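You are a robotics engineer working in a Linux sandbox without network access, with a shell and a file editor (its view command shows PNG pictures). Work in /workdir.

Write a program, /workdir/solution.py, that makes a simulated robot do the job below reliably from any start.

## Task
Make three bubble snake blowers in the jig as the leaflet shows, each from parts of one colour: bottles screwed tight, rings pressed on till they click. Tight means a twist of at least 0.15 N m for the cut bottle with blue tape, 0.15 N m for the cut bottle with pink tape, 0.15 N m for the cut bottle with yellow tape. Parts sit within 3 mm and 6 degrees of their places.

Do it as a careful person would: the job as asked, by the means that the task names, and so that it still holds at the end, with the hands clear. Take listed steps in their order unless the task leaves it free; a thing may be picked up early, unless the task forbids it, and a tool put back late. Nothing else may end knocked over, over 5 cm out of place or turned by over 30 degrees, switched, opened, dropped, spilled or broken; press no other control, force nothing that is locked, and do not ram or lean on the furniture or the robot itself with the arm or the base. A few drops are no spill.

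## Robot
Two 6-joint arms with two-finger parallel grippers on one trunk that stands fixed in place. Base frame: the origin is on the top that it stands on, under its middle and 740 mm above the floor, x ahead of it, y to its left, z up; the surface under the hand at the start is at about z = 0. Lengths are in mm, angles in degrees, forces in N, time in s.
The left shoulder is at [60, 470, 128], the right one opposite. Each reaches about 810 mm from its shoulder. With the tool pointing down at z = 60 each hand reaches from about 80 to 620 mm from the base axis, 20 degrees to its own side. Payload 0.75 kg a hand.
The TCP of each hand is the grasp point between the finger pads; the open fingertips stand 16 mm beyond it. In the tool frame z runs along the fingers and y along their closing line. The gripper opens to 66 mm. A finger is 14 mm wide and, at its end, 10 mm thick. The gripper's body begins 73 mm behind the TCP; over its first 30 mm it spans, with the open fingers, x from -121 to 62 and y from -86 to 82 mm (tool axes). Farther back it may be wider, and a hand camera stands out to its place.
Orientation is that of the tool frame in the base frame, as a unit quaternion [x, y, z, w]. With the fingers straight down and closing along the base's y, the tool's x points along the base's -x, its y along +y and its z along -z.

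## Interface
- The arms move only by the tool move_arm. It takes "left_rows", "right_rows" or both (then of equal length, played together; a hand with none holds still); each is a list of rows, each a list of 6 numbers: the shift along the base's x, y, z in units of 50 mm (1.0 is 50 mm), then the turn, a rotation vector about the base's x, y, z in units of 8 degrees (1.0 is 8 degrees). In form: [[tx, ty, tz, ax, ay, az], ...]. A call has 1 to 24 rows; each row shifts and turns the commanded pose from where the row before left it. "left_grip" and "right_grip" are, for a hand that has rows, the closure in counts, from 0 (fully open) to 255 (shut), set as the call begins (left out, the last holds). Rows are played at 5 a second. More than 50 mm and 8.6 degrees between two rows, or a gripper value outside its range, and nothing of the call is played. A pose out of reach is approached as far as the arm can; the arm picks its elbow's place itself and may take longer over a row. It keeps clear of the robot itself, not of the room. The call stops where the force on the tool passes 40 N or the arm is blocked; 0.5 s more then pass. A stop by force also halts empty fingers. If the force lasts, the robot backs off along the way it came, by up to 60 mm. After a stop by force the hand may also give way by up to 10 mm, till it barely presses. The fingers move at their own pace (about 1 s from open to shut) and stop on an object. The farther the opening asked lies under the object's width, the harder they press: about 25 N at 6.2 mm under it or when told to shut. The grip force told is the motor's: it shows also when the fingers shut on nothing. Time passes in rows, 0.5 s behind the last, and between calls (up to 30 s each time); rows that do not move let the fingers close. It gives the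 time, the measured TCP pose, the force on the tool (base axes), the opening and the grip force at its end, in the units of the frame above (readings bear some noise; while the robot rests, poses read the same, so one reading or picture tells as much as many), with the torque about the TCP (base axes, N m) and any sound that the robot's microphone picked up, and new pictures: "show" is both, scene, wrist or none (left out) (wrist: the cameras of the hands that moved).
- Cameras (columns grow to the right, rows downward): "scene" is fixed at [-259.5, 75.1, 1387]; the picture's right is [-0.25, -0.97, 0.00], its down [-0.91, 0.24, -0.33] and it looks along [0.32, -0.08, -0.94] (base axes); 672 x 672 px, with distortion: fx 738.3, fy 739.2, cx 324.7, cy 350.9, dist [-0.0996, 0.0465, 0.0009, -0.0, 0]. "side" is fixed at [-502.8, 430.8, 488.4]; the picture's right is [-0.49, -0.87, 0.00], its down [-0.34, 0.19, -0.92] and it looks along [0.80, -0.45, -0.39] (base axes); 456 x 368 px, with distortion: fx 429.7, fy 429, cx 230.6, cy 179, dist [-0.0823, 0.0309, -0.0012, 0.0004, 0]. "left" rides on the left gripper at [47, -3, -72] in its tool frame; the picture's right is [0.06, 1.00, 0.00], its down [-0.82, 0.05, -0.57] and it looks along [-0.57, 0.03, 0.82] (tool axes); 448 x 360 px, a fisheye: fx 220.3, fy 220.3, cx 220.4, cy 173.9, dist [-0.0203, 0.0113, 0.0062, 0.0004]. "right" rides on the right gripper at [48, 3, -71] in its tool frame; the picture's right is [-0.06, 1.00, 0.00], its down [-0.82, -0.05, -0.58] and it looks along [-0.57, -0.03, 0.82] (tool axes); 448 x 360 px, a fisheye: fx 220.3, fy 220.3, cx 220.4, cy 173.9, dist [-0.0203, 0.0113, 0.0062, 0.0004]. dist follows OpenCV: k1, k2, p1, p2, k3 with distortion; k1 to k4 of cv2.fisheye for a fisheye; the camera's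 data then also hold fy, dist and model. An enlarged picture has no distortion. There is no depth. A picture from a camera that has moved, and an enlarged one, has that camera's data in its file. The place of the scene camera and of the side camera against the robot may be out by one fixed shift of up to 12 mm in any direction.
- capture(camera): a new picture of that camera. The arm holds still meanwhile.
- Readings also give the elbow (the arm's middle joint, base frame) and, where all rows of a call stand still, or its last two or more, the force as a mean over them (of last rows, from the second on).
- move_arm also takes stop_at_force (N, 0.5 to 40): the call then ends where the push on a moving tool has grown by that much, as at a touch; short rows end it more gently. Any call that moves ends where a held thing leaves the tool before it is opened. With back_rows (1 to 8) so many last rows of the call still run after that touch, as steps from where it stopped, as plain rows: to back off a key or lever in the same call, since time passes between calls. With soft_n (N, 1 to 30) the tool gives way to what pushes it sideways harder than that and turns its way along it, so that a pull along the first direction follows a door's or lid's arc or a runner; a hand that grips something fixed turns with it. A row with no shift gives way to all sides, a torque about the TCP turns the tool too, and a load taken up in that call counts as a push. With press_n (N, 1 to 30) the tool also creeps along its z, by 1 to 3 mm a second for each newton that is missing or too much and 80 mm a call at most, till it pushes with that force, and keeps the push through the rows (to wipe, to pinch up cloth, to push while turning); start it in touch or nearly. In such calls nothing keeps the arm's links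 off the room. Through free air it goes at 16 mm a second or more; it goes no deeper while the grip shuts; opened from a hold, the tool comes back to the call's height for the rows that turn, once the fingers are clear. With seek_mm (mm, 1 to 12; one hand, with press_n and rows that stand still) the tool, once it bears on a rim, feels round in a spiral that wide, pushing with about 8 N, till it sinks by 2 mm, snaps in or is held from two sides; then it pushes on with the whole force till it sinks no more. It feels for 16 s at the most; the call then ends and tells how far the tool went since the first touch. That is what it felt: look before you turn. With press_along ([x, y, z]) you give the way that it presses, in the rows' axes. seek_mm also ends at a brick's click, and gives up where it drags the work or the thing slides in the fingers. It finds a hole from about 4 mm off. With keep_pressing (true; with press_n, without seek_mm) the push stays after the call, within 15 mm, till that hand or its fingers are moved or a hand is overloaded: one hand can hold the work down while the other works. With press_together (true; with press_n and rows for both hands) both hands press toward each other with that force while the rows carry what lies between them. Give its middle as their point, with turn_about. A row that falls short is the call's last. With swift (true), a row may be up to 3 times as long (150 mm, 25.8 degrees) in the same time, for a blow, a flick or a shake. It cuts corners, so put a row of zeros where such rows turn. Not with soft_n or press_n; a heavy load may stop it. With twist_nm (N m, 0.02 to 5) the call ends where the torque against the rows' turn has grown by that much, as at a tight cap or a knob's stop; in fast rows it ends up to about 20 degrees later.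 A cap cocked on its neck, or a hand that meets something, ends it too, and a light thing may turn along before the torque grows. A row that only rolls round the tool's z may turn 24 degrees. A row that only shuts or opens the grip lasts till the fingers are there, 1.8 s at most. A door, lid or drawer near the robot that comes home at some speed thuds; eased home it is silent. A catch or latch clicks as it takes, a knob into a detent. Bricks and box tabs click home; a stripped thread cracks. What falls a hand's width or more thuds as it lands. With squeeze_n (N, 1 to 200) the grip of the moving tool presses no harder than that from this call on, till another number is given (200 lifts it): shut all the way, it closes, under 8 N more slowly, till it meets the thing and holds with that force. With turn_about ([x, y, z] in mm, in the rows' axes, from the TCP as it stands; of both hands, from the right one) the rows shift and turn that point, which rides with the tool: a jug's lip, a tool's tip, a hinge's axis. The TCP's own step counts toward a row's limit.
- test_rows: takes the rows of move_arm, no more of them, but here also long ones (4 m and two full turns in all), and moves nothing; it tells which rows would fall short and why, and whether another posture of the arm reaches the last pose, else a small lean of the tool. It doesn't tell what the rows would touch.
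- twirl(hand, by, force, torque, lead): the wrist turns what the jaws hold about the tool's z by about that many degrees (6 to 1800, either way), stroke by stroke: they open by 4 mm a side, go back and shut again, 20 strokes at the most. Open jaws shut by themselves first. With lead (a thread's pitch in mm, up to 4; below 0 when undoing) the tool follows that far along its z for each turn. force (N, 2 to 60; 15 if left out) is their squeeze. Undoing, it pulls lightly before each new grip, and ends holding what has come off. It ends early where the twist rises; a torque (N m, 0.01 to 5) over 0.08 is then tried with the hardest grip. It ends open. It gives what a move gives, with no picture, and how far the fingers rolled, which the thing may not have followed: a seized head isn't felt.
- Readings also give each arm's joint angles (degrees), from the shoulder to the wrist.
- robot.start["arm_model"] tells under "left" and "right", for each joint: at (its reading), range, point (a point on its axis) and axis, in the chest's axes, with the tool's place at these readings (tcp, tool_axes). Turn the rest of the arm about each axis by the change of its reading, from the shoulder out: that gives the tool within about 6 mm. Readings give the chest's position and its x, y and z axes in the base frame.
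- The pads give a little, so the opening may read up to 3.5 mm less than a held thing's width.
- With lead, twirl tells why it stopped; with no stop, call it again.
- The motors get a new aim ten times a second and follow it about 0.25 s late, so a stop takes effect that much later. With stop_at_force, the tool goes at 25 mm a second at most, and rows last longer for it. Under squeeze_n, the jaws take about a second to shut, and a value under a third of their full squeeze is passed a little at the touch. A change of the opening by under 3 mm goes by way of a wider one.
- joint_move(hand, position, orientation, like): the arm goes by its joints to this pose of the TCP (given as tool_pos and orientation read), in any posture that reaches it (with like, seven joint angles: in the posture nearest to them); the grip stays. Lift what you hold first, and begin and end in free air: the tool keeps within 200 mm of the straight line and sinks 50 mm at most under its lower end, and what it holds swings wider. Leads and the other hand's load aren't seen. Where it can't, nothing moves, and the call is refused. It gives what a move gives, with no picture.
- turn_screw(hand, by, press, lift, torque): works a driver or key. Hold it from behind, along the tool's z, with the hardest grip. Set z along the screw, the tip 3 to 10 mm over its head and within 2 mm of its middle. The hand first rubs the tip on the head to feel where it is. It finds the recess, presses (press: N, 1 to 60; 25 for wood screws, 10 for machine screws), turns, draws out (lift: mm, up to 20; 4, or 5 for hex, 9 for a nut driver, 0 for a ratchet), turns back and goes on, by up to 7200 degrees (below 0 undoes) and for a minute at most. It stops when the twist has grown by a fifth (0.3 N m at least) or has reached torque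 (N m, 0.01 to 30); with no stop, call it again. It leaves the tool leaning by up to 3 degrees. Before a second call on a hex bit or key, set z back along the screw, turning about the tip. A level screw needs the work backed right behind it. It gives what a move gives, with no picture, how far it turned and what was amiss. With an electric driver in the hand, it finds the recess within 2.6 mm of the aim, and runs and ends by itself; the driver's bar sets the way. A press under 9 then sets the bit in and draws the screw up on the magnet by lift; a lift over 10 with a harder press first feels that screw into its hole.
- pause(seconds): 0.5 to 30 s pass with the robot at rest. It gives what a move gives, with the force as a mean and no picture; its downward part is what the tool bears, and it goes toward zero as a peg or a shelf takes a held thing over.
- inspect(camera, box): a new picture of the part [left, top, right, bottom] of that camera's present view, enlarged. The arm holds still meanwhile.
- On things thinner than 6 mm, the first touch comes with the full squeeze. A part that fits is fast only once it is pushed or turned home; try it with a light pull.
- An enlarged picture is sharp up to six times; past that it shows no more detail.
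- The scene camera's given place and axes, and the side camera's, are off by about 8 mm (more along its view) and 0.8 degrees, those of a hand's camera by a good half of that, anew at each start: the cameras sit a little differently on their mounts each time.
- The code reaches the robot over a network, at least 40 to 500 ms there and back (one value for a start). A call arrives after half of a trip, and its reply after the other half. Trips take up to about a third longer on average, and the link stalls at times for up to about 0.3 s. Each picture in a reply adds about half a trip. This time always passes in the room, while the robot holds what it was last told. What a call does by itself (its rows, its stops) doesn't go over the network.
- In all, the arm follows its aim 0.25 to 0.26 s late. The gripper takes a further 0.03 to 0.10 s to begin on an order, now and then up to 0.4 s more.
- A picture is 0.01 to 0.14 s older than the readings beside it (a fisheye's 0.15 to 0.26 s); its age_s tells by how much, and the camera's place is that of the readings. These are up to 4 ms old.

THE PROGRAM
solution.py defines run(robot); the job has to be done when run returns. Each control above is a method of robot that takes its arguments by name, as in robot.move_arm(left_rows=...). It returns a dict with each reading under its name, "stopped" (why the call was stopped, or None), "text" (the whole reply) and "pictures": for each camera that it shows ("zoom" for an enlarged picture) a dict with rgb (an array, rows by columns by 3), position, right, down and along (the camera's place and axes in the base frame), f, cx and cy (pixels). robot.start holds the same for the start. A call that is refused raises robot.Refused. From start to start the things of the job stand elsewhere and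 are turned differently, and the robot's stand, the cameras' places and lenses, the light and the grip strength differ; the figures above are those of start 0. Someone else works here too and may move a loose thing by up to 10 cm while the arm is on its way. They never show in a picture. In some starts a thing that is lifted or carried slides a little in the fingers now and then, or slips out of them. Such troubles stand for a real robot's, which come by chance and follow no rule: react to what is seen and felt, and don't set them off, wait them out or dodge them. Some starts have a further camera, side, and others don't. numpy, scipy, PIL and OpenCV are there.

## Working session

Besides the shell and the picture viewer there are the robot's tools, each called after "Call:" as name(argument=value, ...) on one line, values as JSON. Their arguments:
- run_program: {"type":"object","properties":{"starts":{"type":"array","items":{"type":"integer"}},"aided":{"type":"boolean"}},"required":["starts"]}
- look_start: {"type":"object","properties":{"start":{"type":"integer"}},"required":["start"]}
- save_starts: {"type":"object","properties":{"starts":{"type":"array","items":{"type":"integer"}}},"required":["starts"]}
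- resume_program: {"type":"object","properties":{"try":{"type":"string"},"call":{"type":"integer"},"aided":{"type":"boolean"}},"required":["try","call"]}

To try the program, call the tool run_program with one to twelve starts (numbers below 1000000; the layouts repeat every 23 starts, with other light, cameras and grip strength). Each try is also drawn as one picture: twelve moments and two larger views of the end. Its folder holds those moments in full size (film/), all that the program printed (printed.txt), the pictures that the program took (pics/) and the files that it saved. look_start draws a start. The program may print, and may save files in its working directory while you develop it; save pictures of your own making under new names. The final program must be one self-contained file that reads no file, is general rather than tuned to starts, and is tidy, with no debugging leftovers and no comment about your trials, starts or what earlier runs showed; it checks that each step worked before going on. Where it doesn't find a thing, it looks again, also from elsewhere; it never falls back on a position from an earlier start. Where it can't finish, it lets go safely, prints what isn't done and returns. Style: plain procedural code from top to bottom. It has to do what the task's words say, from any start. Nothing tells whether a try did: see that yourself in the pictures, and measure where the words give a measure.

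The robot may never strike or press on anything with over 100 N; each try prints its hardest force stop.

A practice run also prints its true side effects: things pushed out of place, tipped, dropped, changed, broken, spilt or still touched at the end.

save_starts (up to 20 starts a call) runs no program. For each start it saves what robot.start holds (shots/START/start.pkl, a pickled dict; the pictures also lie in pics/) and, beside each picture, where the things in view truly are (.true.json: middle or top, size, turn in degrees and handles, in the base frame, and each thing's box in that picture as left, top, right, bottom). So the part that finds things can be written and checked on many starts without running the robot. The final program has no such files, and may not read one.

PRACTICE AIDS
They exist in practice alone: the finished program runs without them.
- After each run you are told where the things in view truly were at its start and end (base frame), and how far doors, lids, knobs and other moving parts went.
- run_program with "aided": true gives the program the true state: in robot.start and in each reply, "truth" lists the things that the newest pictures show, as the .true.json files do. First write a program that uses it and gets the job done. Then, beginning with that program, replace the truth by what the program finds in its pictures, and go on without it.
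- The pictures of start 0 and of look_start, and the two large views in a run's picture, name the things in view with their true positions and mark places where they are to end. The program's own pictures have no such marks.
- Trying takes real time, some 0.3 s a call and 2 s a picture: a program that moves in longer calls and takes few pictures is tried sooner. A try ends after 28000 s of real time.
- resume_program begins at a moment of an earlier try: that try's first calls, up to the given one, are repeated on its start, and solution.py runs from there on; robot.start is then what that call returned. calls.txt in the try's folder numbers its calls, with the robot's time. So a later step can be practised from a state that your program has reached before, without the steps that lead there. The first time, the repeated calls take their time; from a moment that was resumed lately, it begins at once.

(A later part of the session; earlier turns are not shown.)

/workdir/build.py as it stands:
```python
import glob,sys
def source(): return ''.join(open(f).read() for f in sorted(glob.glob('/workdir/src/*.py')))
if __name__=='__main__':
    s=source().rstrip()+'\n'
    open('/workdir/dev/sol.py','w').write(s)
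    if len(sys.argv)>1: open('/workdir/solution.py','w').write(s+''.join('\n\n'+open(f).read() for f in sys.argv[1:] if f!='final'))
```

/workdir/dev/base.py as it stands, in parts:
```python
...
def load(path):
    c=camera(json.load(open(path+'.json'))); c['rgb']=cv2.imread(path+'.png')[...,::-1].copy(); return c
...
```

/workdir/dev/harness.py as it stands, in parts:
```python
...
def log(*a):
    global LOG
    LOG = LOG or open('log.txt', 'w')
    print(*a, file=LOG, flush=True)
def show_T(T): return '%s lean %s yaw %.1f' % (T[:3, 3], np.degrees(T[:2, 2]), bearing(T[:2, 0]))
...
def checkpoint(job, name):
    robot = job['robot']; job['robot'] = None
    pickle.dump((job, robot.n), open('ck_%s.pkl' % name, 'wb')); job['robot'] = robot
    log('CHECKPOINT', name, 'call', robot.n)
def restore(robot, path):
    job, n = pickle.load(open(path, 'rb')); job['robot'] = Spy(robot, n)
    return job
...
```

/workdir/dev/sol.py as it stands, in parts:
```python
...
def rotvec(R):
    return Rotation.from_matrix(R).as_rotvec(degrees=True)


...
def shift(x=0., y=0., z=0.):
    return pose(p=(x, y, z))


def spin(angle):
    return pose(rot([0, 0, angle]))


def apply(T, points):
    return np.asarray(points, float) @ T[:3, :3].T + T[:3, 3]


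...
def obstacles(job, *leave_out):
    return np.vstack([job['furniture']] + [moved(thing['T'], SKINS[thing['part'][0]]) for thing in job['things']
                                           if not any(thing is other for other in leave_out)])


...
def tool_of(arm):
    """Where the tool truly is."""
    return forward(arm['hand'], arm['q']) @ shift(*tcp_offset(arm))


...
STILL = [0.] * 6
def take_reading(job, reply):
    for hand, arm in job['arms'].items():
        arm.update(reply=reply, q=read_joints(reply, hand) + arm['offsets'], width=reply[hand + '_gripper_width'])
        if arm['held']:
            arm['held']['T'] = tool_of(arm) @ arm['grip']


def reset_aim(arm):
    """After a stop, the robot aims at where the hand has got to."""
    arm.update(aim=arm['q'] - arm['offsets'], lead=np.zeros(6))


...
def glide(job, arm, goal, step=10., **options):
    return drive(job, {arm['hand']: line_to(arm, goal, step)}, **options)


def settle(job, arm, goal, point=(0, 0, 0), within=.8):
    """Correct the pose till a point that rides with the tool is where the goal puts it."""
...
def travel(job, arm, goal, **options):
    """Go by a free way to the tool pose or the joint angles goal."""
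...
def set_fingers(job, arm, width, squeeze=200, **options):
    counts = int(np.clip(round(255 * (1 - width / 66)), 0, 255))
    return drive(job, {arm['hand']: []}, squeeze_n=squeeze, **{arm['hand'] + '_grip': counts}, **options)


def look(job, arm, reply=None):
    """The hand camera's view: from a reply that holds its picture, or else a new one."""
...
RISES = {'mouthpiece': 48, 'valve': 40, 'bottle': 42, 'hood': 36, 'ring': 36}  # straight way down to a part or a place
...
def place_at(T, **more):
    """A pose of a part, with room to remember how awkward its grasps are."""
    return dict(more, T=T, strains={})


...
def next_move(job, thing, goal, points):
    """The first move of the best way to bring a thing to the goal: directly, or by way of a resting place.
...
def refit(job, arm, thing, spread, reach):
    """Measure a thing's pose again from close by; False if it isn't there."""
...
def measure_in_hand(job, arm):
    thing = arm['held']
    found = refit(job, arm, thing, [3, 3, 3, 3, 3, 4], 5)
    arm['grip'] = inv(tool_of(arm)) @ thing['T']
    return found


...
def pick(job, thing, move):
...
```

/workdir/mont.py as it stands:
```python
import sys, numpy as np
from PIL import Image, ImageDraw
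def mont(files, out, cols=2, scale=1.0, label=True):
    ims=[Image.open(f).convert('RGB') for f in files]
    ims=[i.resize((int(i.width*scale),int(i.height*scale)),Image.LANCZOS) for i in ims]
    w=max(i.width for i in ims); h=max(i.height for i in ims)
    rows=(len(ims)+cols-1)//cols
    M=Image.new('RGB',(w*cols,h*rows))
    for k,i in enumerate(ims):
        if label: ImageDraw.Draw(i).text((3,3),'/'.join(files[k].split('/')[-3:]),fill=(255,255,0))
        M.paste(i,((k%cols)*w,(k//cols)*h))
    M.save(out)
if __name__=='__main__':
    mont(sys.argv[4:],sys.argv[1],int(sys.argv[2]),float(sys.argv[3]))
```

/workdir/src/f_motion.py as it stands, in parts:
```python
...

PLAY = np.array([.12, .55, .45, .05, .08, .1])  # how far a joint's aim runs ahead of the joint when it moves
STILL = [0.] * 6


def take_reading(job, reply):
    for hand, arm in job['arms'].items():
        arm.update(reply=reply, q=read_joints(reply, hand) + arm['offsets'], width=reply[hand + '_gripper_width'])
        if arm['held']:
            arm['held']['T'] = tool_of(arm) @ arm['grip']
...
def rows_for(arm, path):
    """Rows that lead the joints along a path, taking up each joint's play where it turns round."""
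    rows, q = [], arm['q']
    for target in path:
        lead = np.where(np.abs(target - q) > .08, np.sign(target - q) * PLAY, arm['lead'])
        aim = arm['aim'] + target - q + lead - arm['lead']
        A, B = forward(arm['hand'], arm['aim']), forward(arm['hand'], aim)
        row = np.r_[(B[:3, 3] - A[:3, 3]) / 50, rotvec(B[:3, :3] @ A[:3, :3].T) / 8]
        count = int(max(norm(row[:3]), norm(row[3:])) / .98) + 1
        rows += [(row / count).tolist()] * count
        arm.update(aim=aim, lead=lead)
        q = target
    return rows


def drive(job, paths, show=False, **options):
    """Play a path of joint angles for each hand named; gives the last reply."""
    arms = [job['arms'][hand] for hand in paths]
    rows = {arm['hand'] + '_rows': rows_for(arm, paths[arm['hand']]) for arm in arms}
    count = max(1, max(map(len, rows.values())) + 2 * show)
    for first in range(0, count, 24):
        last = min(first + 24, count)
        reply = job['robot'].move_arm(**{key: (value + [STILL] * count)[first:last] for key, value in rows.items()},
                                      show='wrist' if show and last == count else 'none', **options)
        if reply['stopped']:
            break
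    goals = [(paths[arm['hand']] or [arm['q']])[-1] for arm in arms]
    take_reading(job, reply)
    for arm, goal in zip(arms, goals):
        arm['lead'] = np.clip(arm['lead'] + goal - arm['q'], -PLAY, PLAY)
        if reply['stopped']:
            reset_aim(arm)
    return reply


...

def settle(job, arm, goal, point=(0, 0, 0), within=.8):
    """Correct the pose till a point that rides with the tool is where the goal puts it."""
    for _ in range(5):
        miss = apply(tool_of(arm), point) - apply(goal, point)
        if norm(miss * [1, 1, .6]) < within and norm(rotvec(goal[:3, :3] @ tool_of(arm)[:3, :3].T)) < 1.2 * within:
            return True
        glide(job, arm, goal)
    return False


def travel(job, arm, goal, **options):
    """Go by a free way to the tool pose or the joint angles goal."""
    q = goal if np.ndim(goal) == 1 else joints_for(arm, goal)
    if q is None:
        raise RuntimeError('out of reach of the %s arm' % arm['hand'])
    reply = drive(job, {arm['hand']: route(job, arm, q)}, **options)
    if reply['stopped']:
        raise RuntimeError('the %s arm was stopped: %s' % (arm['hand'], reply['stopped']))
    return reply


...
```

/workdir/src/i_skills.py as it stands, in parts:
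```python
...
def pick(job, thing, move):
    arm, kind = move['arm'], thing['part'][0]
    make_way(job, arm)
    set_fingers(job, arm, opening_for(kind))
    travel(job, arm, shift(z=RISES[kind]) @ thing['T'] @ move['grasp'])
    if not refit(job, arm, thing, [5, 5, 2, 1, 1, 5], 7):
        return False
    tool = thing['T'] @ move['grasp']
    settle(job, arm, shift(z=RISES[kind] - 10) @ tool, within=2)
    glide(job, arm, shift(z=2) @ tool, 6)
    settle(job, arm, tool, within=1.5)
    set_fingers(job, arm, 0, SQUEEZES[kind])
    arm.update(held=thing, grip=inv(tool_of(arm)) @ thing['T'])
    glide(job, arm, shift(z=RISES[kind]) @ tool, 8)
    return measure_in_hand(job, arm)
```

Call:
run_program(starts=[0], aided=true)

```text
start 0: the program ran to its end; ended at 89 s after 24 calls; force stops 0; side effects: sb mouth blue is still touched; picture: runs/012_start0/film.png
truly, at the start (base frame, mm): blue mouthpiece middle [224.0, 190.0, 22.0], turned -105.0 degrees; one-way valve middle [369.0, -151.0, 13.0], turned 167.0 degrees; blue terry hood middle [492.0, -384.0, 11.0], turned -91.0 degrees; pink mouthpiece middle [267.0, 257.0, 22.0], turned -156.0 degrees; one-way valve middle [148.0, -60.0, 13.0], turned 31.0 degrees; pink terry hood middle [233.0, -104.0, 11.0], turned -154.0 degrees; yellow mouthpiece middle [92.0, 251.0, 22.0], turned -29.0 degrees; one-way valve middle [264.0, 114.0, 13.0], turned -115.0 degrees; yellow terry hood middle [269.0, -562.0, 11.0], turned 32.0 degrees; cut bottle with blue tape middle [488.0, 256.0, 58.0], turned 62.0 degrees; blue clamp ring middle [217.0, -196.0, 7.0], turned -90.0 degrees; cut bottle with pink tape middle [397.0, 62.0, 58.0], turned 50.0 degrees; pink clamp ring middle [184.0, -377.0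, 7.0], turned 130.0 degrees; cut bottle with yellow tape middle [398.0, 143.0, 72.0], turned -126.0 degrees; yellow clamp ring middle [420.0, -247.0, 7.0], turned 65.0 degrees; peg board middle [384.0, 220.0, 17.0], turned -98.0 degrees
truly, at the end (base frame, mm): blue mouthpiece middle [302.0, 5.0, 78.0], turned -91.0 degrees; one-way valve middle [369.0, -151.0, 13.0], turned 167.0 degrees; blue terry hood middle [492.0, -384.0, 11.0], turned -91.0 degrees; pink mouthpiece middle [267.0, 257.0, 22.0], turned -156.0 degrees; one-way valve middle [148.0, -60.0, 13.0], turned 31.0 degrees; pink terry hood middle [233.0, -104.0, 11.0], turned -154.0 degrees; yellow mouthpiece middle [92.0, 251.0, 22.0], turned -29.0 degrees; one-way valve middle [264.0, 114.0, 13.0], turned -115.0 degrees; yellow terry hood middle [269.0, -562.0, 11.0], turned 32.0 degrees; cut bottle with blue tape middle [488.0, 256.0, 58.0], turned 62.0 degrees; blue clamp ring middle [217.0, -196.0, 7.0], turned -90.0 degrees; cut bottle with pink tape middle [397.0, 62.0, 58.0], turned 50.0 degrees; pink clamp ring middle [184.0, -377.0, 7.0], turned 130.0 degrees; cut bottle with yellow tape middle [398.0, 143.0, 72.0], turned -126.0 degrees; yellow clamp ring middle [420.0, -247.0, 7.0], turned 65.0 degrees; peg board middle [384.0, 220.0, 17.0], turned -98.0 degrees
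```

```bash
cd /workdir && tail -n +10 runs/012_start0/log.txt | cut -c1-260; tail -3 runs/012_start0/calls.txt; ls runs/012_start0 runs/012_start0/pics | tr '\n' ' '; python3 mont.py tmp/a.png 4 0.9 runs/012_start0/fit*.jpg
```

```text
CHECKPOINT survey call 9
    move ('mouthpiece', 'blue') at [224.4 191.4   0.5] lean [-0.2 -0.5] yaw 15.2 cost 3.7 left tilt 1 socket blue -> [306.3   8.1  12.3] lean [ 0.  -0.1] yaw 30.4
#10 71s set_fingers<pick  left_rows=1 squeeze_n=200 left_grip=49  | [268.9 480.3 253.4] F[0.1 0.3 0.1] Tq[0.09, 0.03, 0.05] w52.8 g0  
#11 74s travel<pick  left_rows=14  | [222.2 189.5  97.8] F[ 0.8 -0.9  3.1] Tq[0.16, 0.03, -0.01] w52.8 g0  
#12 74s zoom<refit<pick inspect camera=left box=[171, 62, 271, 161]   {'3.96 times; it has an f, cx and cy of its own': ''}
    fit001 blue sup 0.54 match 0.96 moved [ 0.6 -1.7 -1.6] [-0.3  0.2 -0.2] -> [225.  189.7  -1.1] lean [ 0.  -0.3] yaw 15.0
#13 76s glide<settle<pick  left_rows=2  | [222.9 188.7  81.9] F[ 0.9 -1.   2.8] Tq[0.15, 0.03, 0.0] w52.8 g0  
#14 76s glide<settle<pick  left_rows=1  | [223.6 188.   81.5] F[-2.   3.3 -0.3] Tq[0.14, 0.08, 0.04] w52.8 g0  
#15 77s glide<settle<pick  left_rows=1  | [226.1 183.8  85.7] F[ 0.3 -0.8 -4. ] Tq[-0.07, -0.07, 0.0] w52.8 g0  
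    settle True miss [ 0.6 -0.9 -0. ] [-0.1 -0.  -0.1]
#16 79s glide<pick  left_rows=6  | [224.4 185.7  50.4] F[ 0.9 -1.8  3.7] Tq[0.13, 0.1, 0.0] w52.8 g0  
#17 80s glide<settle<pick  left_rows=1  | [224.8 184.9  47.4] F[ 0.  -1.4  3. ] Tq[0.14, 0.13, 0.0] w52.8 g0  
    settle True miss [-0.7  0.2 -0.3] [ 0.1  0.2 -0.1]
#18 82s set_fingers<pick  left_rows=1 squeeze_n=20 left_grip=255  | [225.4 184.9  46.5] F[ 1.  -0.9  4.1] Tq[0.1, -0.05, -0.02] w33.8 g19  
#19 84s glide<pick  left_rows=7  | [225.8 184.2  94.2] F[ 0.   0.2 -5.3] Tq[-0.16, -0.09, -0.01] w33.8 g20  
#20 84s zoom<refit<measure_in_hand inspect camera=left box=[153, 67, 289, 203]   {'2.90 times; it has an f, cx and cy of its own': ''}
    fit002 blue sup 0.56 match 0.94 moved [ 0.3 -0.4  1.2] [-0.3 -0.2  1.8] -> [225.7 188.6  47.7] lean [-0.2 -0. ] yaw 16.7
pick True [ 0.7 -0.4  1.8] lean [ 0.5 -0. ] yaw 1.8
CHECKPOINT held_blue call 20
#21 88s travel  left_rows=18  | [302.5   1.7 102.1] F[-5.4 10.8 -2.7] Tq[-0.17, -0.04, -0.02] w33.8 g20  
#22 88s zoom<refit<measure_in_hand inspect camera=left box=[154, 69, 290, 205]   {'2.92 times; it has an f, cx and cy of its own': ''}
    fit003 blue sup 0.60 match 0.92 moved [ 0.6  1.2 -0.6] [ 2.3 -0.2 -1. ] -> [304.4   7.6  55.3] lean [-0.6 -2.2] yaw 29.8
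#23 88s look capture camera=left   
#24 88s zoom inspect camera=left box=[158, 43, 295, 180]   {'2.73 times; it has an f, cx and cy of its own': ''}
    fit004 white sup 0.33 match 0.00 moved [ 0.4 -1.3  0.8] [ 0.  -0.2 -0. ] -> [307.4 -98.2   0.4] lean [-0.2 -0.1] yaw 90.4
CHECKPOINT over_blue call 24
22 88.5 s inspect
23 88.9 s capture
24 89.1 s inspect
runs/012_start0: calls.txt ck_held_blue.pkl ck_over_blue.pkl ck_survey.pkl film film.png fit001.jpg fit001.pkl fit002.jpg fit002.pkl fit003.jpg fit003.pkl fit004.jpg fit004.pkl log.txt pics printed.txt solution.py  runs/012_start0/pics: 000_left.json 000_left.png 000_right.json 000_right.png 000_scene.json 000_scene.png 000_side.json 000_side.png 001_left.json 001_left.png 001_right.json 001_right.png 002_left.json 002_left.png 002_right.json 002_right.png 004_left.json 004_left.png 004_right.json 004_right.png 005_left.json 005_left.png 005_right.json 005_right.png 007_left.json 007_left.png 007_right.json 007_right.png 010_left.json 010_left.png 010_right.json 010_right.png 011_left.json 011_left.png 011_right.json 011_right.png 018_zoom.json 018_zoom.png 028_zoom.json 028_zoom.png 031_zoom.json 031_zoom.png 032_left.json 032_left.png 033_zoom.json 033_zoom.png 
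```

View /workdir/tmp/a.png

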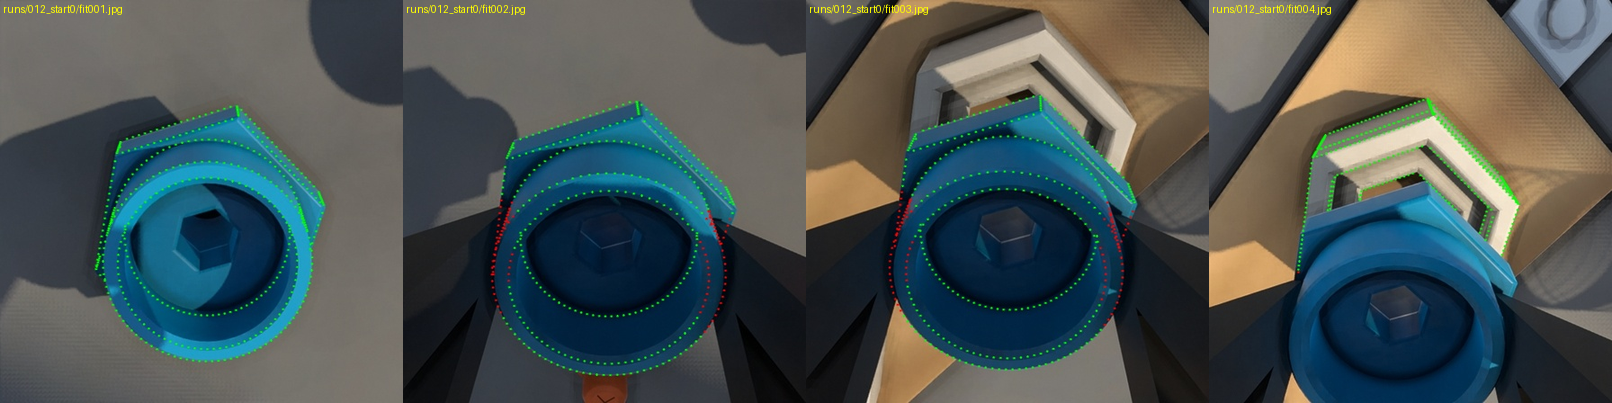

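```bash
cd /workdir && python3 - <<'E'
import cv2,numpy as np
def big(f,box,g=.7,s=2.6):
    im=cv2.imread(f)[box[1]:box[3],box[0]:box[2]]; im=(255*(im/255.)**g).astype(np.uint8)
    return cv2.resize(im,None,fx=s,fy=s,interpolation=cv2.INTER_CUBIC)
r='runs/012_start0/'
cv2.imwrite('tmp/a.png',np.hstack([big(r+'pics/018_zoom.png',(90,100,380,410)),big(r+'pics/031_zoom.png',(90,10,380,320),1)]))
E
```

```text
(no output)
```

View /workdir/tmp/a.png

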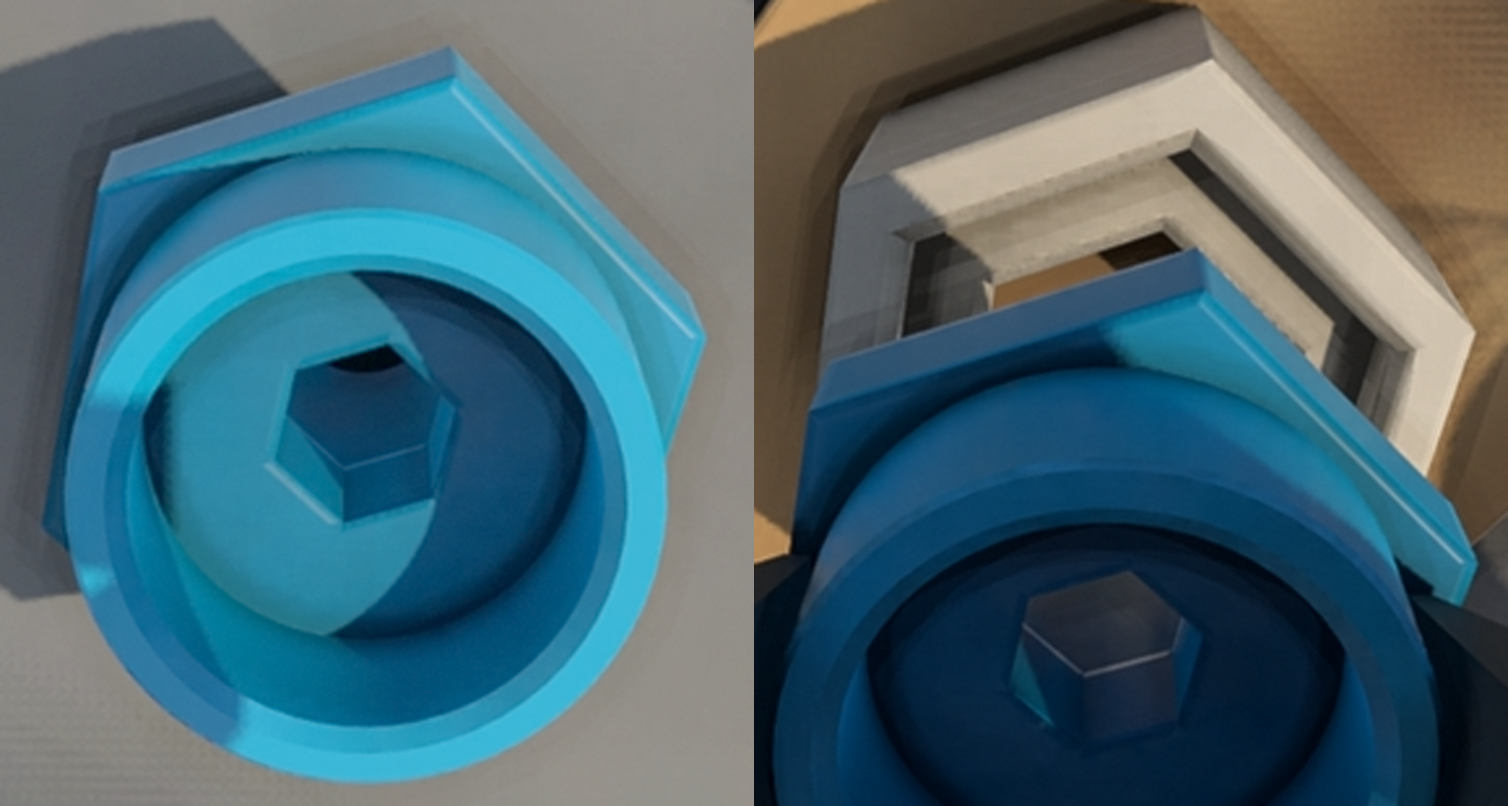

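```bash
cd /workdir && cat > dev/x4.py <<'E'
def press(job,arm,force,rows=5,**o):
    r=job['robot'].move_arm(**{arm['hand']+'_rows':[STILL]*rows},press_n=force,press_along=[0,0,-1],**o)
    take_reading(job,r); reset_aim(arm); log('    held at',show_T(arm['held']['T']) if arm['held'] else ''); return r
def tr(job,word):
    r=job['robot'].capture(camera='scene'); log('TRUTH',[(t['name'],t['centre'],t['yaw'],t['tilt'],t['foot_top_z']) for t in r['truth'] if word in t['name']])
def run(robot):
    job=restore(robot,'/workdir/runs/012_start0/ck_over_blue.pkl'); arm=job['arms']['left']; thing=arm['held']
    J=shift(307.4,-98.2,.4)@spin(90.4)
    goal=J@shift(105,0,12.6)@spin(-60)
    settle(job,arm,shift(z=26)@goal@inv(arm['grip']),inv(np.eye(4))[:3,3]+arm['grip'][:3,3])
    glide(job,arm,shift(z=12)@goal@inv(arm['grip']),4); log(show_T(thing['T']))
    press(job,arm,5); press(job,arm,5)
    tr(job,'blue mouth')
    press(job,arm,10,seek_mm=3)
    tr(job,'blue mouth')
    measure_in_hand(job,arm)
    set_fingers(job,arm,53); arm['held']=None
    glide(job,arm,shift(z=45)@tool_of(arm),8)
    refit(job,arm,thing,[2,2,2,1,1,3],4)
    tr(job,'blue mouth')
    checkpoint(job,'m1')
    thing=min((t for t in job['things'] if t['part'][0]=='valve'),key=lambda t:-t['T'][1,3])
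    goal=shift(z=30)@next(t for t in job['things'] if t['part']==('mouthpiece','blue'))['T']
    move=next_move(job,thing,place_at(goal,socket='blue'),obstacles(job,thing)); arm=move['arm']
    log('pick',pick(job,thing,move),show_T(inv(move['grasp'])@inv(arm['grip'])))
    travel(job,arm,shift(z=40)@move['goal']@inv(arm['grip']))
    measure_in_hand(job,arm)
    look(job,arm)
    checkpoint(job,'v1')
E
python3 build.py dev/harness.py dev/x4.py
```

```text
(no output)
```

Call:
resume_program(try="runs/012_start0", call=24, aided=true)

```text
start 0: the program crashed; ended at 117 s after 14 calls; force stops 0; side effects: none; picture: runs/013_start0/film.png
truly, at the start (base frame, mm): blue mouthpiece middle [224.0, 190.0, 22.0], turned -105.0 degrees; one-way valve middle [369.0, -151.0, 13.0], turned 167.0 degrees; blue terry hood middle [492.0, -384.0, 11.0], turned -91.0 degrees; pink mouthpiece middle [267.0, 257.0, 22.0], turned -156.0 degrees; one-way valve middle [148.0, -60.0, 13.0], turned 31.0 degrees; pink terry hood middle [233.0, -104.0, 11.0], turned -154.0 degrees; yellow mouthpiece middle [92.0, 251.0, 22.0], turned -29.0 degrees; one-way valve middle [264.0, 114.0, 13.0], turned -115.0 degrees; yellow terry hood middle [269.0, -562.0, 11.0], turned 32.0 degrees; cut bottle with blue tape middle [488.0, 256.0, 58.0], turned 62.0 degrees; blue clamp ring middle [217.0, -196.0, 7.0], turned -90.0 degrees; cut bottle with pink tape middle [397.0, 62.0, 58.0], turned 50.0 degrees; pink clamp ring middle [184.0, -377.0, 7.0], turned 130.0 degrees; cut bottle with yellow tape middle [398.0, 143.0, 72.0], turned -126.0 degrees; yellow clamp ring middle [420.0, -247.0, 7.0], turned 65.0 degrees; peg board middle [384.0, 220.0, 17.0], turned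 -98.0 degrees
truly, at the end (base frame, mm): blue mouthpiece middle [305.0, 5.0, 35.0], turned -90.0 degrees; one-way valve middle [369.0, -151.0, 13.0], turned 167.0 degrees; blue terry hood middle [492.0, -384.0, 11.0], turned -91.0 degrees; pink mouthpiece middle [267.0, 257.0, 22.0], turned -156.0 degrees; one-way valve middle [148.0, -60.0, 13.0], turned 31.0 degrees; pink terry hood middle [233.0, -104.0, 11.0], turned -154.0 degrees; yellow mouthpiece middle [92.0, 251.0, 22.0], turned -29.0 degrees; one-way valve middle [264.0, 114.0, 13.0], turned -115.0 degrees; yellow terry hood middle [269.0, -562.0, 11.0], turned 32.0 degrees; cut bottle with blue tape middle [488.0, 256.0, 58.0], turned 62.0 degrees; blue clamp ring middle [217.0, -196.0, 7.0], turned -90.0 degrees; cut bottle with pink tape middle [442.0, 123.0, 24.0], turned -42.0 degrees; pink clamp ring middle [184.0, -377.0, 7.0], turned 130.0 degrees; cut bottle with yellow tape middle [398.0, 143.0, 72.0], turned -126.0 degrees; yellow clamp ring middle [420.0, -247.0, 7.0], turned 65.0 degrees; peg board middle [384.0, 220.0, 17.0], turned -98.0 degrees
Traceback (most recent call last):
  File "solution.py", line 1366, in run
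    log('pick',pick(job,thing,move),show_T(inv(move['grasp'])@inv(arm['grip'])))
               ~~~~^^^^^^^^^^^^^^^^
  File "solution.py", line 1269, in pick
    make_way(job, arm)
    ~~~~~~~~^^^^^^^^^^
  File "solution.py", line 1264, in make_way
    travel(job, other, home_of(other['hand']))
    ~~~~~~^^^^^^^^^^^^^^^^^^^^^^^^^^^^^^^^^^^^
  File "solution.py", line 1022, in travel
    reply = drive(job, {arm['hand']: route(job, arm, q)}, **options)
                                     ~~~~~^^^^^^^^^^^^^
  File "solution.py", line 923, in route
    raise RuntimeError('no free way for the %s arm' % hand)
RuntimeError: no free way for the left arm
```

```bash
cd /workdir && cut -c1-330 runs/013_start0/log.txt; ls runs/013_start0/film; python3 mont.py tmp/a.png 4 0.9 runs/013_start0/fit*.jpg
```

```text
#25 90s glide<settle  left_rows=2  | [303.7   2.4  79.9] F[  7.7 -14.1  -0.3] Tq[0.16, -0.01, -0.01] w34.1 g19  
#26 90s glide<settle  left_rows=1  | [305.8   2.4  85.8] F[  6.5 -12.6   0.3] Tq[0.16, -0.01, 0.0] w34.1 g19  
#27 91s glide<settle  left_rows=1  | [305.2   3.1  85.7] F[ 5.2 -9.7 -0.1] Tq[0.01, -0.04, 0.01] w34.1 g19  
    settle True miss [-0.   0.  -0.2] [-0.2  0.1 -0.1]
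#28 93s glide  left_rows=4  | [304.5   4.5  76.3] F[-1.9  2.2  0.7] Tq[-0.16, -0.04, -0.02] w34.1 g19  
[306.    8.1  29.4] lean [0.  0.4] yaw 30.3
#29 94s press  left_rows=5 press_n=5 press_along=[0, 0, -1]  | [304.7   3.5  64.1] F[ 0.5 -1.6  2.8] Tq[0.14, 0.15, 0.01] w34.1 g19  
    TEXT 
    held at [306.3   6.9  17.2] lean [-0.   0.5] yaw 30.3
#30 96s press  left_rows=5 press_n=5 press_along=[0, 0, -1]  | [305.1   3.   59.1] F[ 2.1 -4.6 12.1] Tq[0.42, 0.08, 0.08] w34.1 g19  
    TEXT 
    held at [306.9   6.2  12.2] lean [-0.3  0.8] yaw 30.4
#31 96s tr capture camera=scene   
TRUTH [('blue mouthpiece', [305.0, 5.0, 36.0], -89.0, 2, [13.0, 59.0])]
#32 113s press  left_rows=5 press_n=10 press_along=[0, 0, -1] seek_mm=3  | [306.5   3.7  59.7] F[-8.8 -6.7  7.7] Tq[-0.14, -0.03, 0.16] w34.1 g19  {'the left tool went since the first touch': [1.0, 0.5, 0.5]}
    TEXT the left tool went since the first touch: [1.0, 0.5, 0.5]
    held at [307.1   5.6  12.9] lean [1.1 2.4] yaw 27.2
#33 113s tr capture camera=scene   
TRUTH [('blue mouthpiece', [305.0, 5.0, 36.0], -92.0, 4, [12.0, 60.0])]
#34 113s zoom<refit<measure_in_hand inspect camera=left box=[155, 69, 290, 205]   {'2.94 times; it has an f, cx and cy of its own': ''}
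    fit001 blue sup 0.46 match 0.90 moved [-2.  -1.5  2.1] [-3.9  1.3  0.2] -> [305.1   4.1  15. ] lean [2.4 6.3] yaw 27.2
#35 114s set_fingers  left_rows=1 squeeze_n=200 left_grip=50  | [314.6   9.4  58.5] F[ -4.5 -10.4   6.6] Tq[0.1, 0.15, -0.02] w55.1 g6  
#36 116s glide  left_rows=6  | [348.3  36.2  86.6] F[ 1.2 -0.4 -5.2] Tq[-0.13, -0.03, 0.02] w52.9 g0  
#37 116s zoom<refit inspect camera=left box=[101, 62, 203, 165]   {'3.40 times; it has an f, cx and cy of its own': ''}
    fit002 blue sup 0.05 match 0.66 moved [-2.2 -5.4  0.2] [-0.3 -0.   1.7] -> [311.1   4.7  13.9] lean [2.2 6.4] yaw 29.0
#38 116s tr capture camera=scene   
TRUTH [('blue mouthpiece', [305.0, 5.0, 35.0], -90.0, 0, [13.0, 57.0])]
CHECKPOINT m1 call 38
    move ('valve', 'orange') at [264.3 115.8   0.2] lean [-0.3  0.4] yaw 2.0 cost 8.9 right tilt 15 socket blue -> [313.2  10.1  43.8] lean [2.4 6. ] yaw 7.4
00_0s.png
01_9s.png
02_26s.png
03_34s.png
04_39s.png
05_76s.png
06_81s.png
07_94s.png
08_96s.png
09_113s.png
10_117s.png
11_117s.png
```

View /workdir/runs/013_start0/film.png

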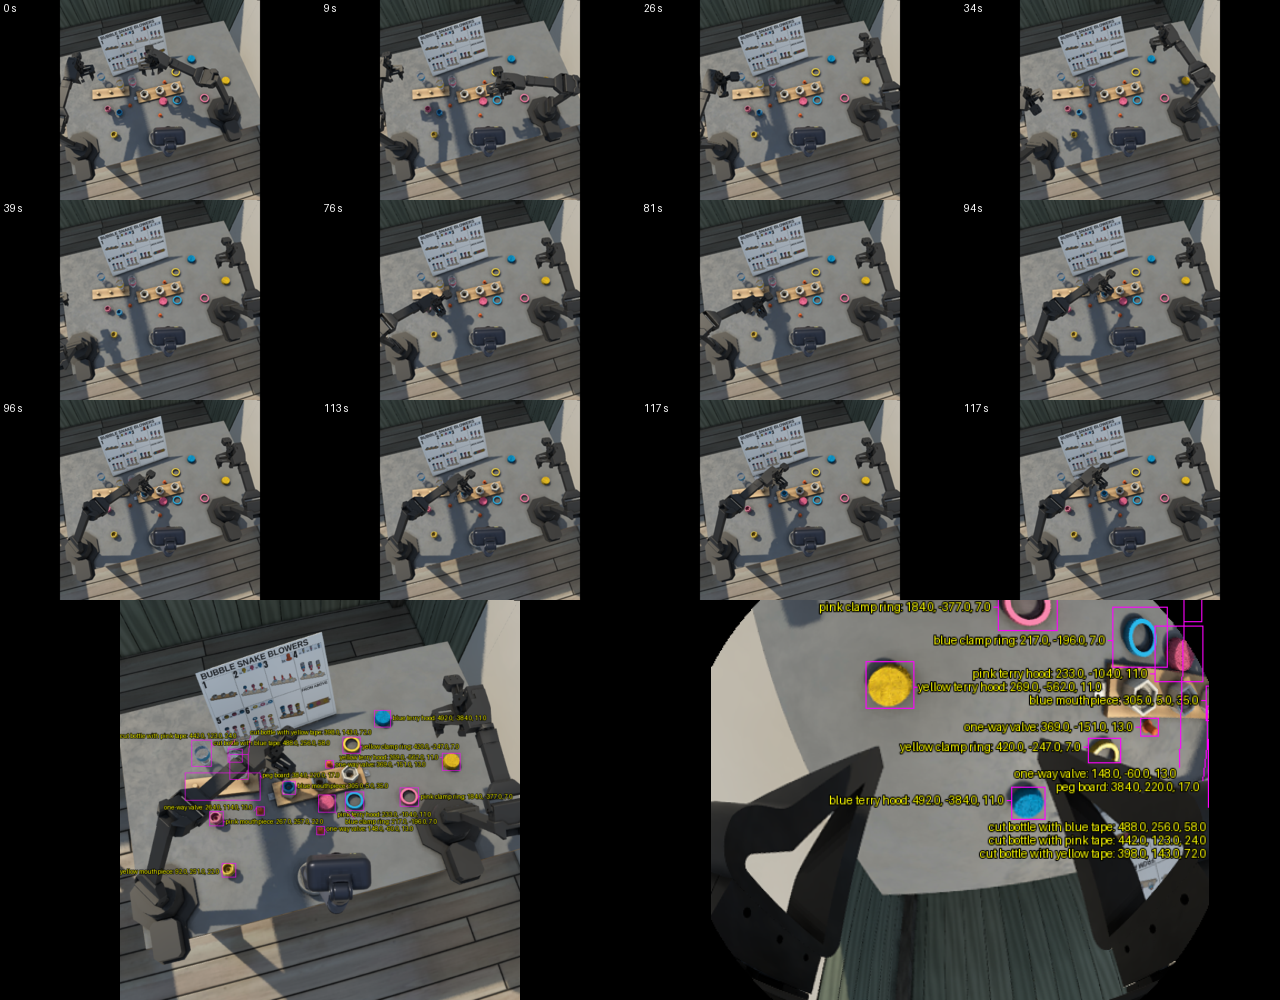

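```bash
cd /workdir
python3 - <<'E'
p='src/f_motion.py'; s=open(p).read()
s=s.replace("""PLAY = np.array([.12, .55, .45, .05, .08, .1])  # how far a joint's aim runs ahead of the joint when it moves
STILL = [0.] * 6
""","""STILL = [0.] * 6


def play_at(q):
    \"\"\"How far each joint's aim runs ahead of the joint when it moves; the shoulder's grows with its load.\"\"\"
    return np.array([.12, np.clip(.47 + .013 * q[1], .3, .95), .45, .05, .08, .1])
""")
s=s.replace("np.sign(target - q) * PLAY","np.sign(target - q) * play_at(q)").replace("-PLAY, PLAY)","-play_at(goal), play_at(goal))")
a=s.index("def settle("); b=s.index("def travel(")
s=s[:a]+'''def settle(job, arm, goal, point=(0, 0, 0), within=.8):
    """Come down in ever shorter steps till a point that rides with the tool is where the goal puts it.

    The hand never turns back up, which keeps the joints' play taken up."""
    for _ in range(8):
        miss = apply(tool_of(arm), point) - apply(goal, point)
        twist = norm(rotvec(goal[:3, :3] @ tool_of(arm)[:3, :3].T))
        if max(norm(miss[:2]), twist / 1.2, miss[2] / 1.3) < within:
            return True
        glide(job, arm, shift(z=min(miss[2], .25 * miss[2])) @ goal, 7)
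    return False


'''+s[b:]
open(p,'w').write(s)
p='src/i_skills.py'; s=open(p).read()
s=s.replace("""    settle(job, arm, shift(z=RISES[kind] - 10) @ tool, within=2)
    glide(job, arm, shift(z=2) @ tool, 6)
    settle(job, arm, tool, within=1.5)
""","""    settle(job, arm, shift(z=RISES[kind] - 12) @ tool, within=3)
    settle(job, arm, tool, within=1.3)
""")
open(p,'w').write(s)
E
cat >> dev/harness.py <<'E'
def tr(job,*words):
    r=job['robot'].capture(camera='scene'); log('TRUTH',[(t['name'],t['centre'],t['yaw'],t['tilt'],t['foot_top_z']) for t in r.get('truth',()) if any(w in t['name'] for w in words)])
E
cat > dev/x4.py <<'E'
def press(job,arm,force,rows=5,**o):
    r=job['robot'].move_arm(**{arm['hand']+'_rows':[STILL]*rows},press_n=force,press_along=[0,0,-1],**o)
    take_reading(job,r); arm['aim']=arm['q']-arm['offsets']; log('    held at',show_T(arm['held']['T']) if arm['held'] else ''); return r
def run(robot):
    job=restore(robot,'/workdir/runs/012_start0/ck_over_blue.pkl'); job['robot'].n=30; arm=job['arms']['left']; thing=arm['held']
    take_reading(job,robot.start); reset_aim(arm)
    drive(job,{'left':[]})
    set_fingers(job,arm,53); arm['held']=None
    glide(job,arm,shift(z=45)@tool_of(arm),8)
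    refit(job,arm,thing,[2,2,2,1,1,3],4); base=thing
    tr(job,'blue mouth')
    checkpoint(job,'m1')
    thing=min((t for t in job['things'] if t['part'][0]=='valve'),key=lambda t:-t['T'][1,3])
    goal=shift(z=30)@base['T']
    move=next_move(job,thing,place_at(goal,socket='blue'),obstacles(job,thing,base)); arm=move['arm']
    log('pick',pick(job,thing,move),show_T(inv(move['grasp'])@inv(arm['grip'])))
    travel(job,arm,shift(z=40)@move['goal']@inv(arm['grip']))
    measure_in_hand(job,arm)
    look(job,arm)
    checkpoint(job,'v1')
    settle(job,arm,shift(z=19)@move['goal']@inv(arm['grip']),arm['grip'][:3,3])
    for k in range(3): press(job,arm,3)
    tr(job,'valve')
    set_fingers(job,arm,24); arm['held']=None
    glide(job,arm,shift(z=40)@tool_of(arm),8)
    refit(job,arm,base,[2,2,2,1,1,3],4)
    tr(job,'valve')
    checkpoint(job,'v2')
    valve=thing
    thing=next(t for t in job['things'] if t['part']==('bottle','blue'))
    move=next_move(job,thing,place_at(goal,socket='blue'),obstacles(job,thing,base,valve)); arm=move['arm']
    log('pick',pick(job,thing,move),show_T(inv(move['grasp'])@inv(arm['grip'])))
    travel(job,arm,shift(z=42)@move['goal']@inv(arm['grip']))
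    measure_in_hand(job,arm)
    look(job,arm)
    job['move']=dict(move,arm=None)
    checkpoint(job,'b1')
E
python3 build.py dev/harness.py dev/x4.py
```

```text
(no output)
```

Call:
resume_program(try="runs/013_start0", call=30, aided=true)

```text
start 0: the program ran to its end; ended at 151 s after 44 calls; force stops 0; side effects: sb tube blue is still touched; picture: runs/014_start0/film.png
truly, at the start (base frame, mm): blue mouthpiece middle [224.0, 190.0, 22.0], turned -105.0 degrees; one-way valve middle [369.0, -151.0, 13.0], turned 167.0 degrees; blue terry hood middle [492.0, -384.0, 11.0], turned -91.0 degrees; pink mouthpiece middle [267.0, 257.0, 22.0], turned -156.0 degrees; one-way valve middle [148.0, -60.0, 13.0], turned 31.0 degrees; pink terry hood middle [233.0, -104.0, 11.0], turned -154.0 degrees; yellow mouthpiece middle [92.0, 251.0, 22.0], turned -29.0 degrees; one-way valve middle [264.0, 114.0, 13.0], turned -115.0 degrees; yellow terry hood middle [269.0, -562.0, 11.0], turned 32.0 degrees; cut bottle with blue tape middle [488.0, 256.0, 58.0], turned 62.0 degrees; blue clamp ring middle [217.0, -196.0, 7.0], turned -90.0 degrees; cut bottle with pink tape middle [397.0, 62.0, 58.0], turned 50.0 degrees; pink clamp ring middle [184.0, -377.0, 7.0], turned 130.0 degrees; cut bottle with yellow tape middle [398.0, 143.0, 72.0], turned -126.0 degrees; yellow clamp ring middle [420.0, -247.0, 7.0], turned 65.0 degrees; peg board middle [384.0, 220.0, 17.0], turned -98.0 degrees
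truly, at the end (base frame, mm): blue mouthpiece middle [305.0, 5.0, 35.0], turned -90.0 degrees; one-way valve middle [369.0, -151.0, 13.0], turned 167.0 degrees; blue terry hood middle [492.0, -384.0, 11.0], turned -91.0 degrees; pink mouthpiece middle [267.0, 257.0, 22.0], turned -156.0 degrees; one-way valve middle [148.0, -60.0, 13.0], turned 31.0 degrees; pink terry hood middle [233.0, -104.0, 11.0], turned -154.0 degrees; yellow mouthpiece middle [92.0, 251.0, 22.0], turned -29.0 degrees; one-way valve middle [310.0, 8.0, 60.0], turned -111.0 degrees; yellow terry hood middle [269.0, -562.0, 11.0], turned 32.0 degrees; cut bottle with blue tape middle [300.0, 1.0, 139.0], turned 50.0 degrees; blue clamp ring middle [217.0, -196.0, 7.0], turned -90.0 degrees; cut bottle with pink tape middle [397.0, 62.0, 58.0], turned 50.0 degrees; pink clamp ring middle [184.0, -377.0, 7.0], turned 130.0 degrees; cut bottle with yellow tape middle [398.0, 143.0, 72.0], turned -126.0 degrees; yellow clamp ring middle [420.0, -247.0, 7.0], turned 65.0 degrees; peg board middle [384.0, 220.0, 17.0], turned -98.0 degrees
```

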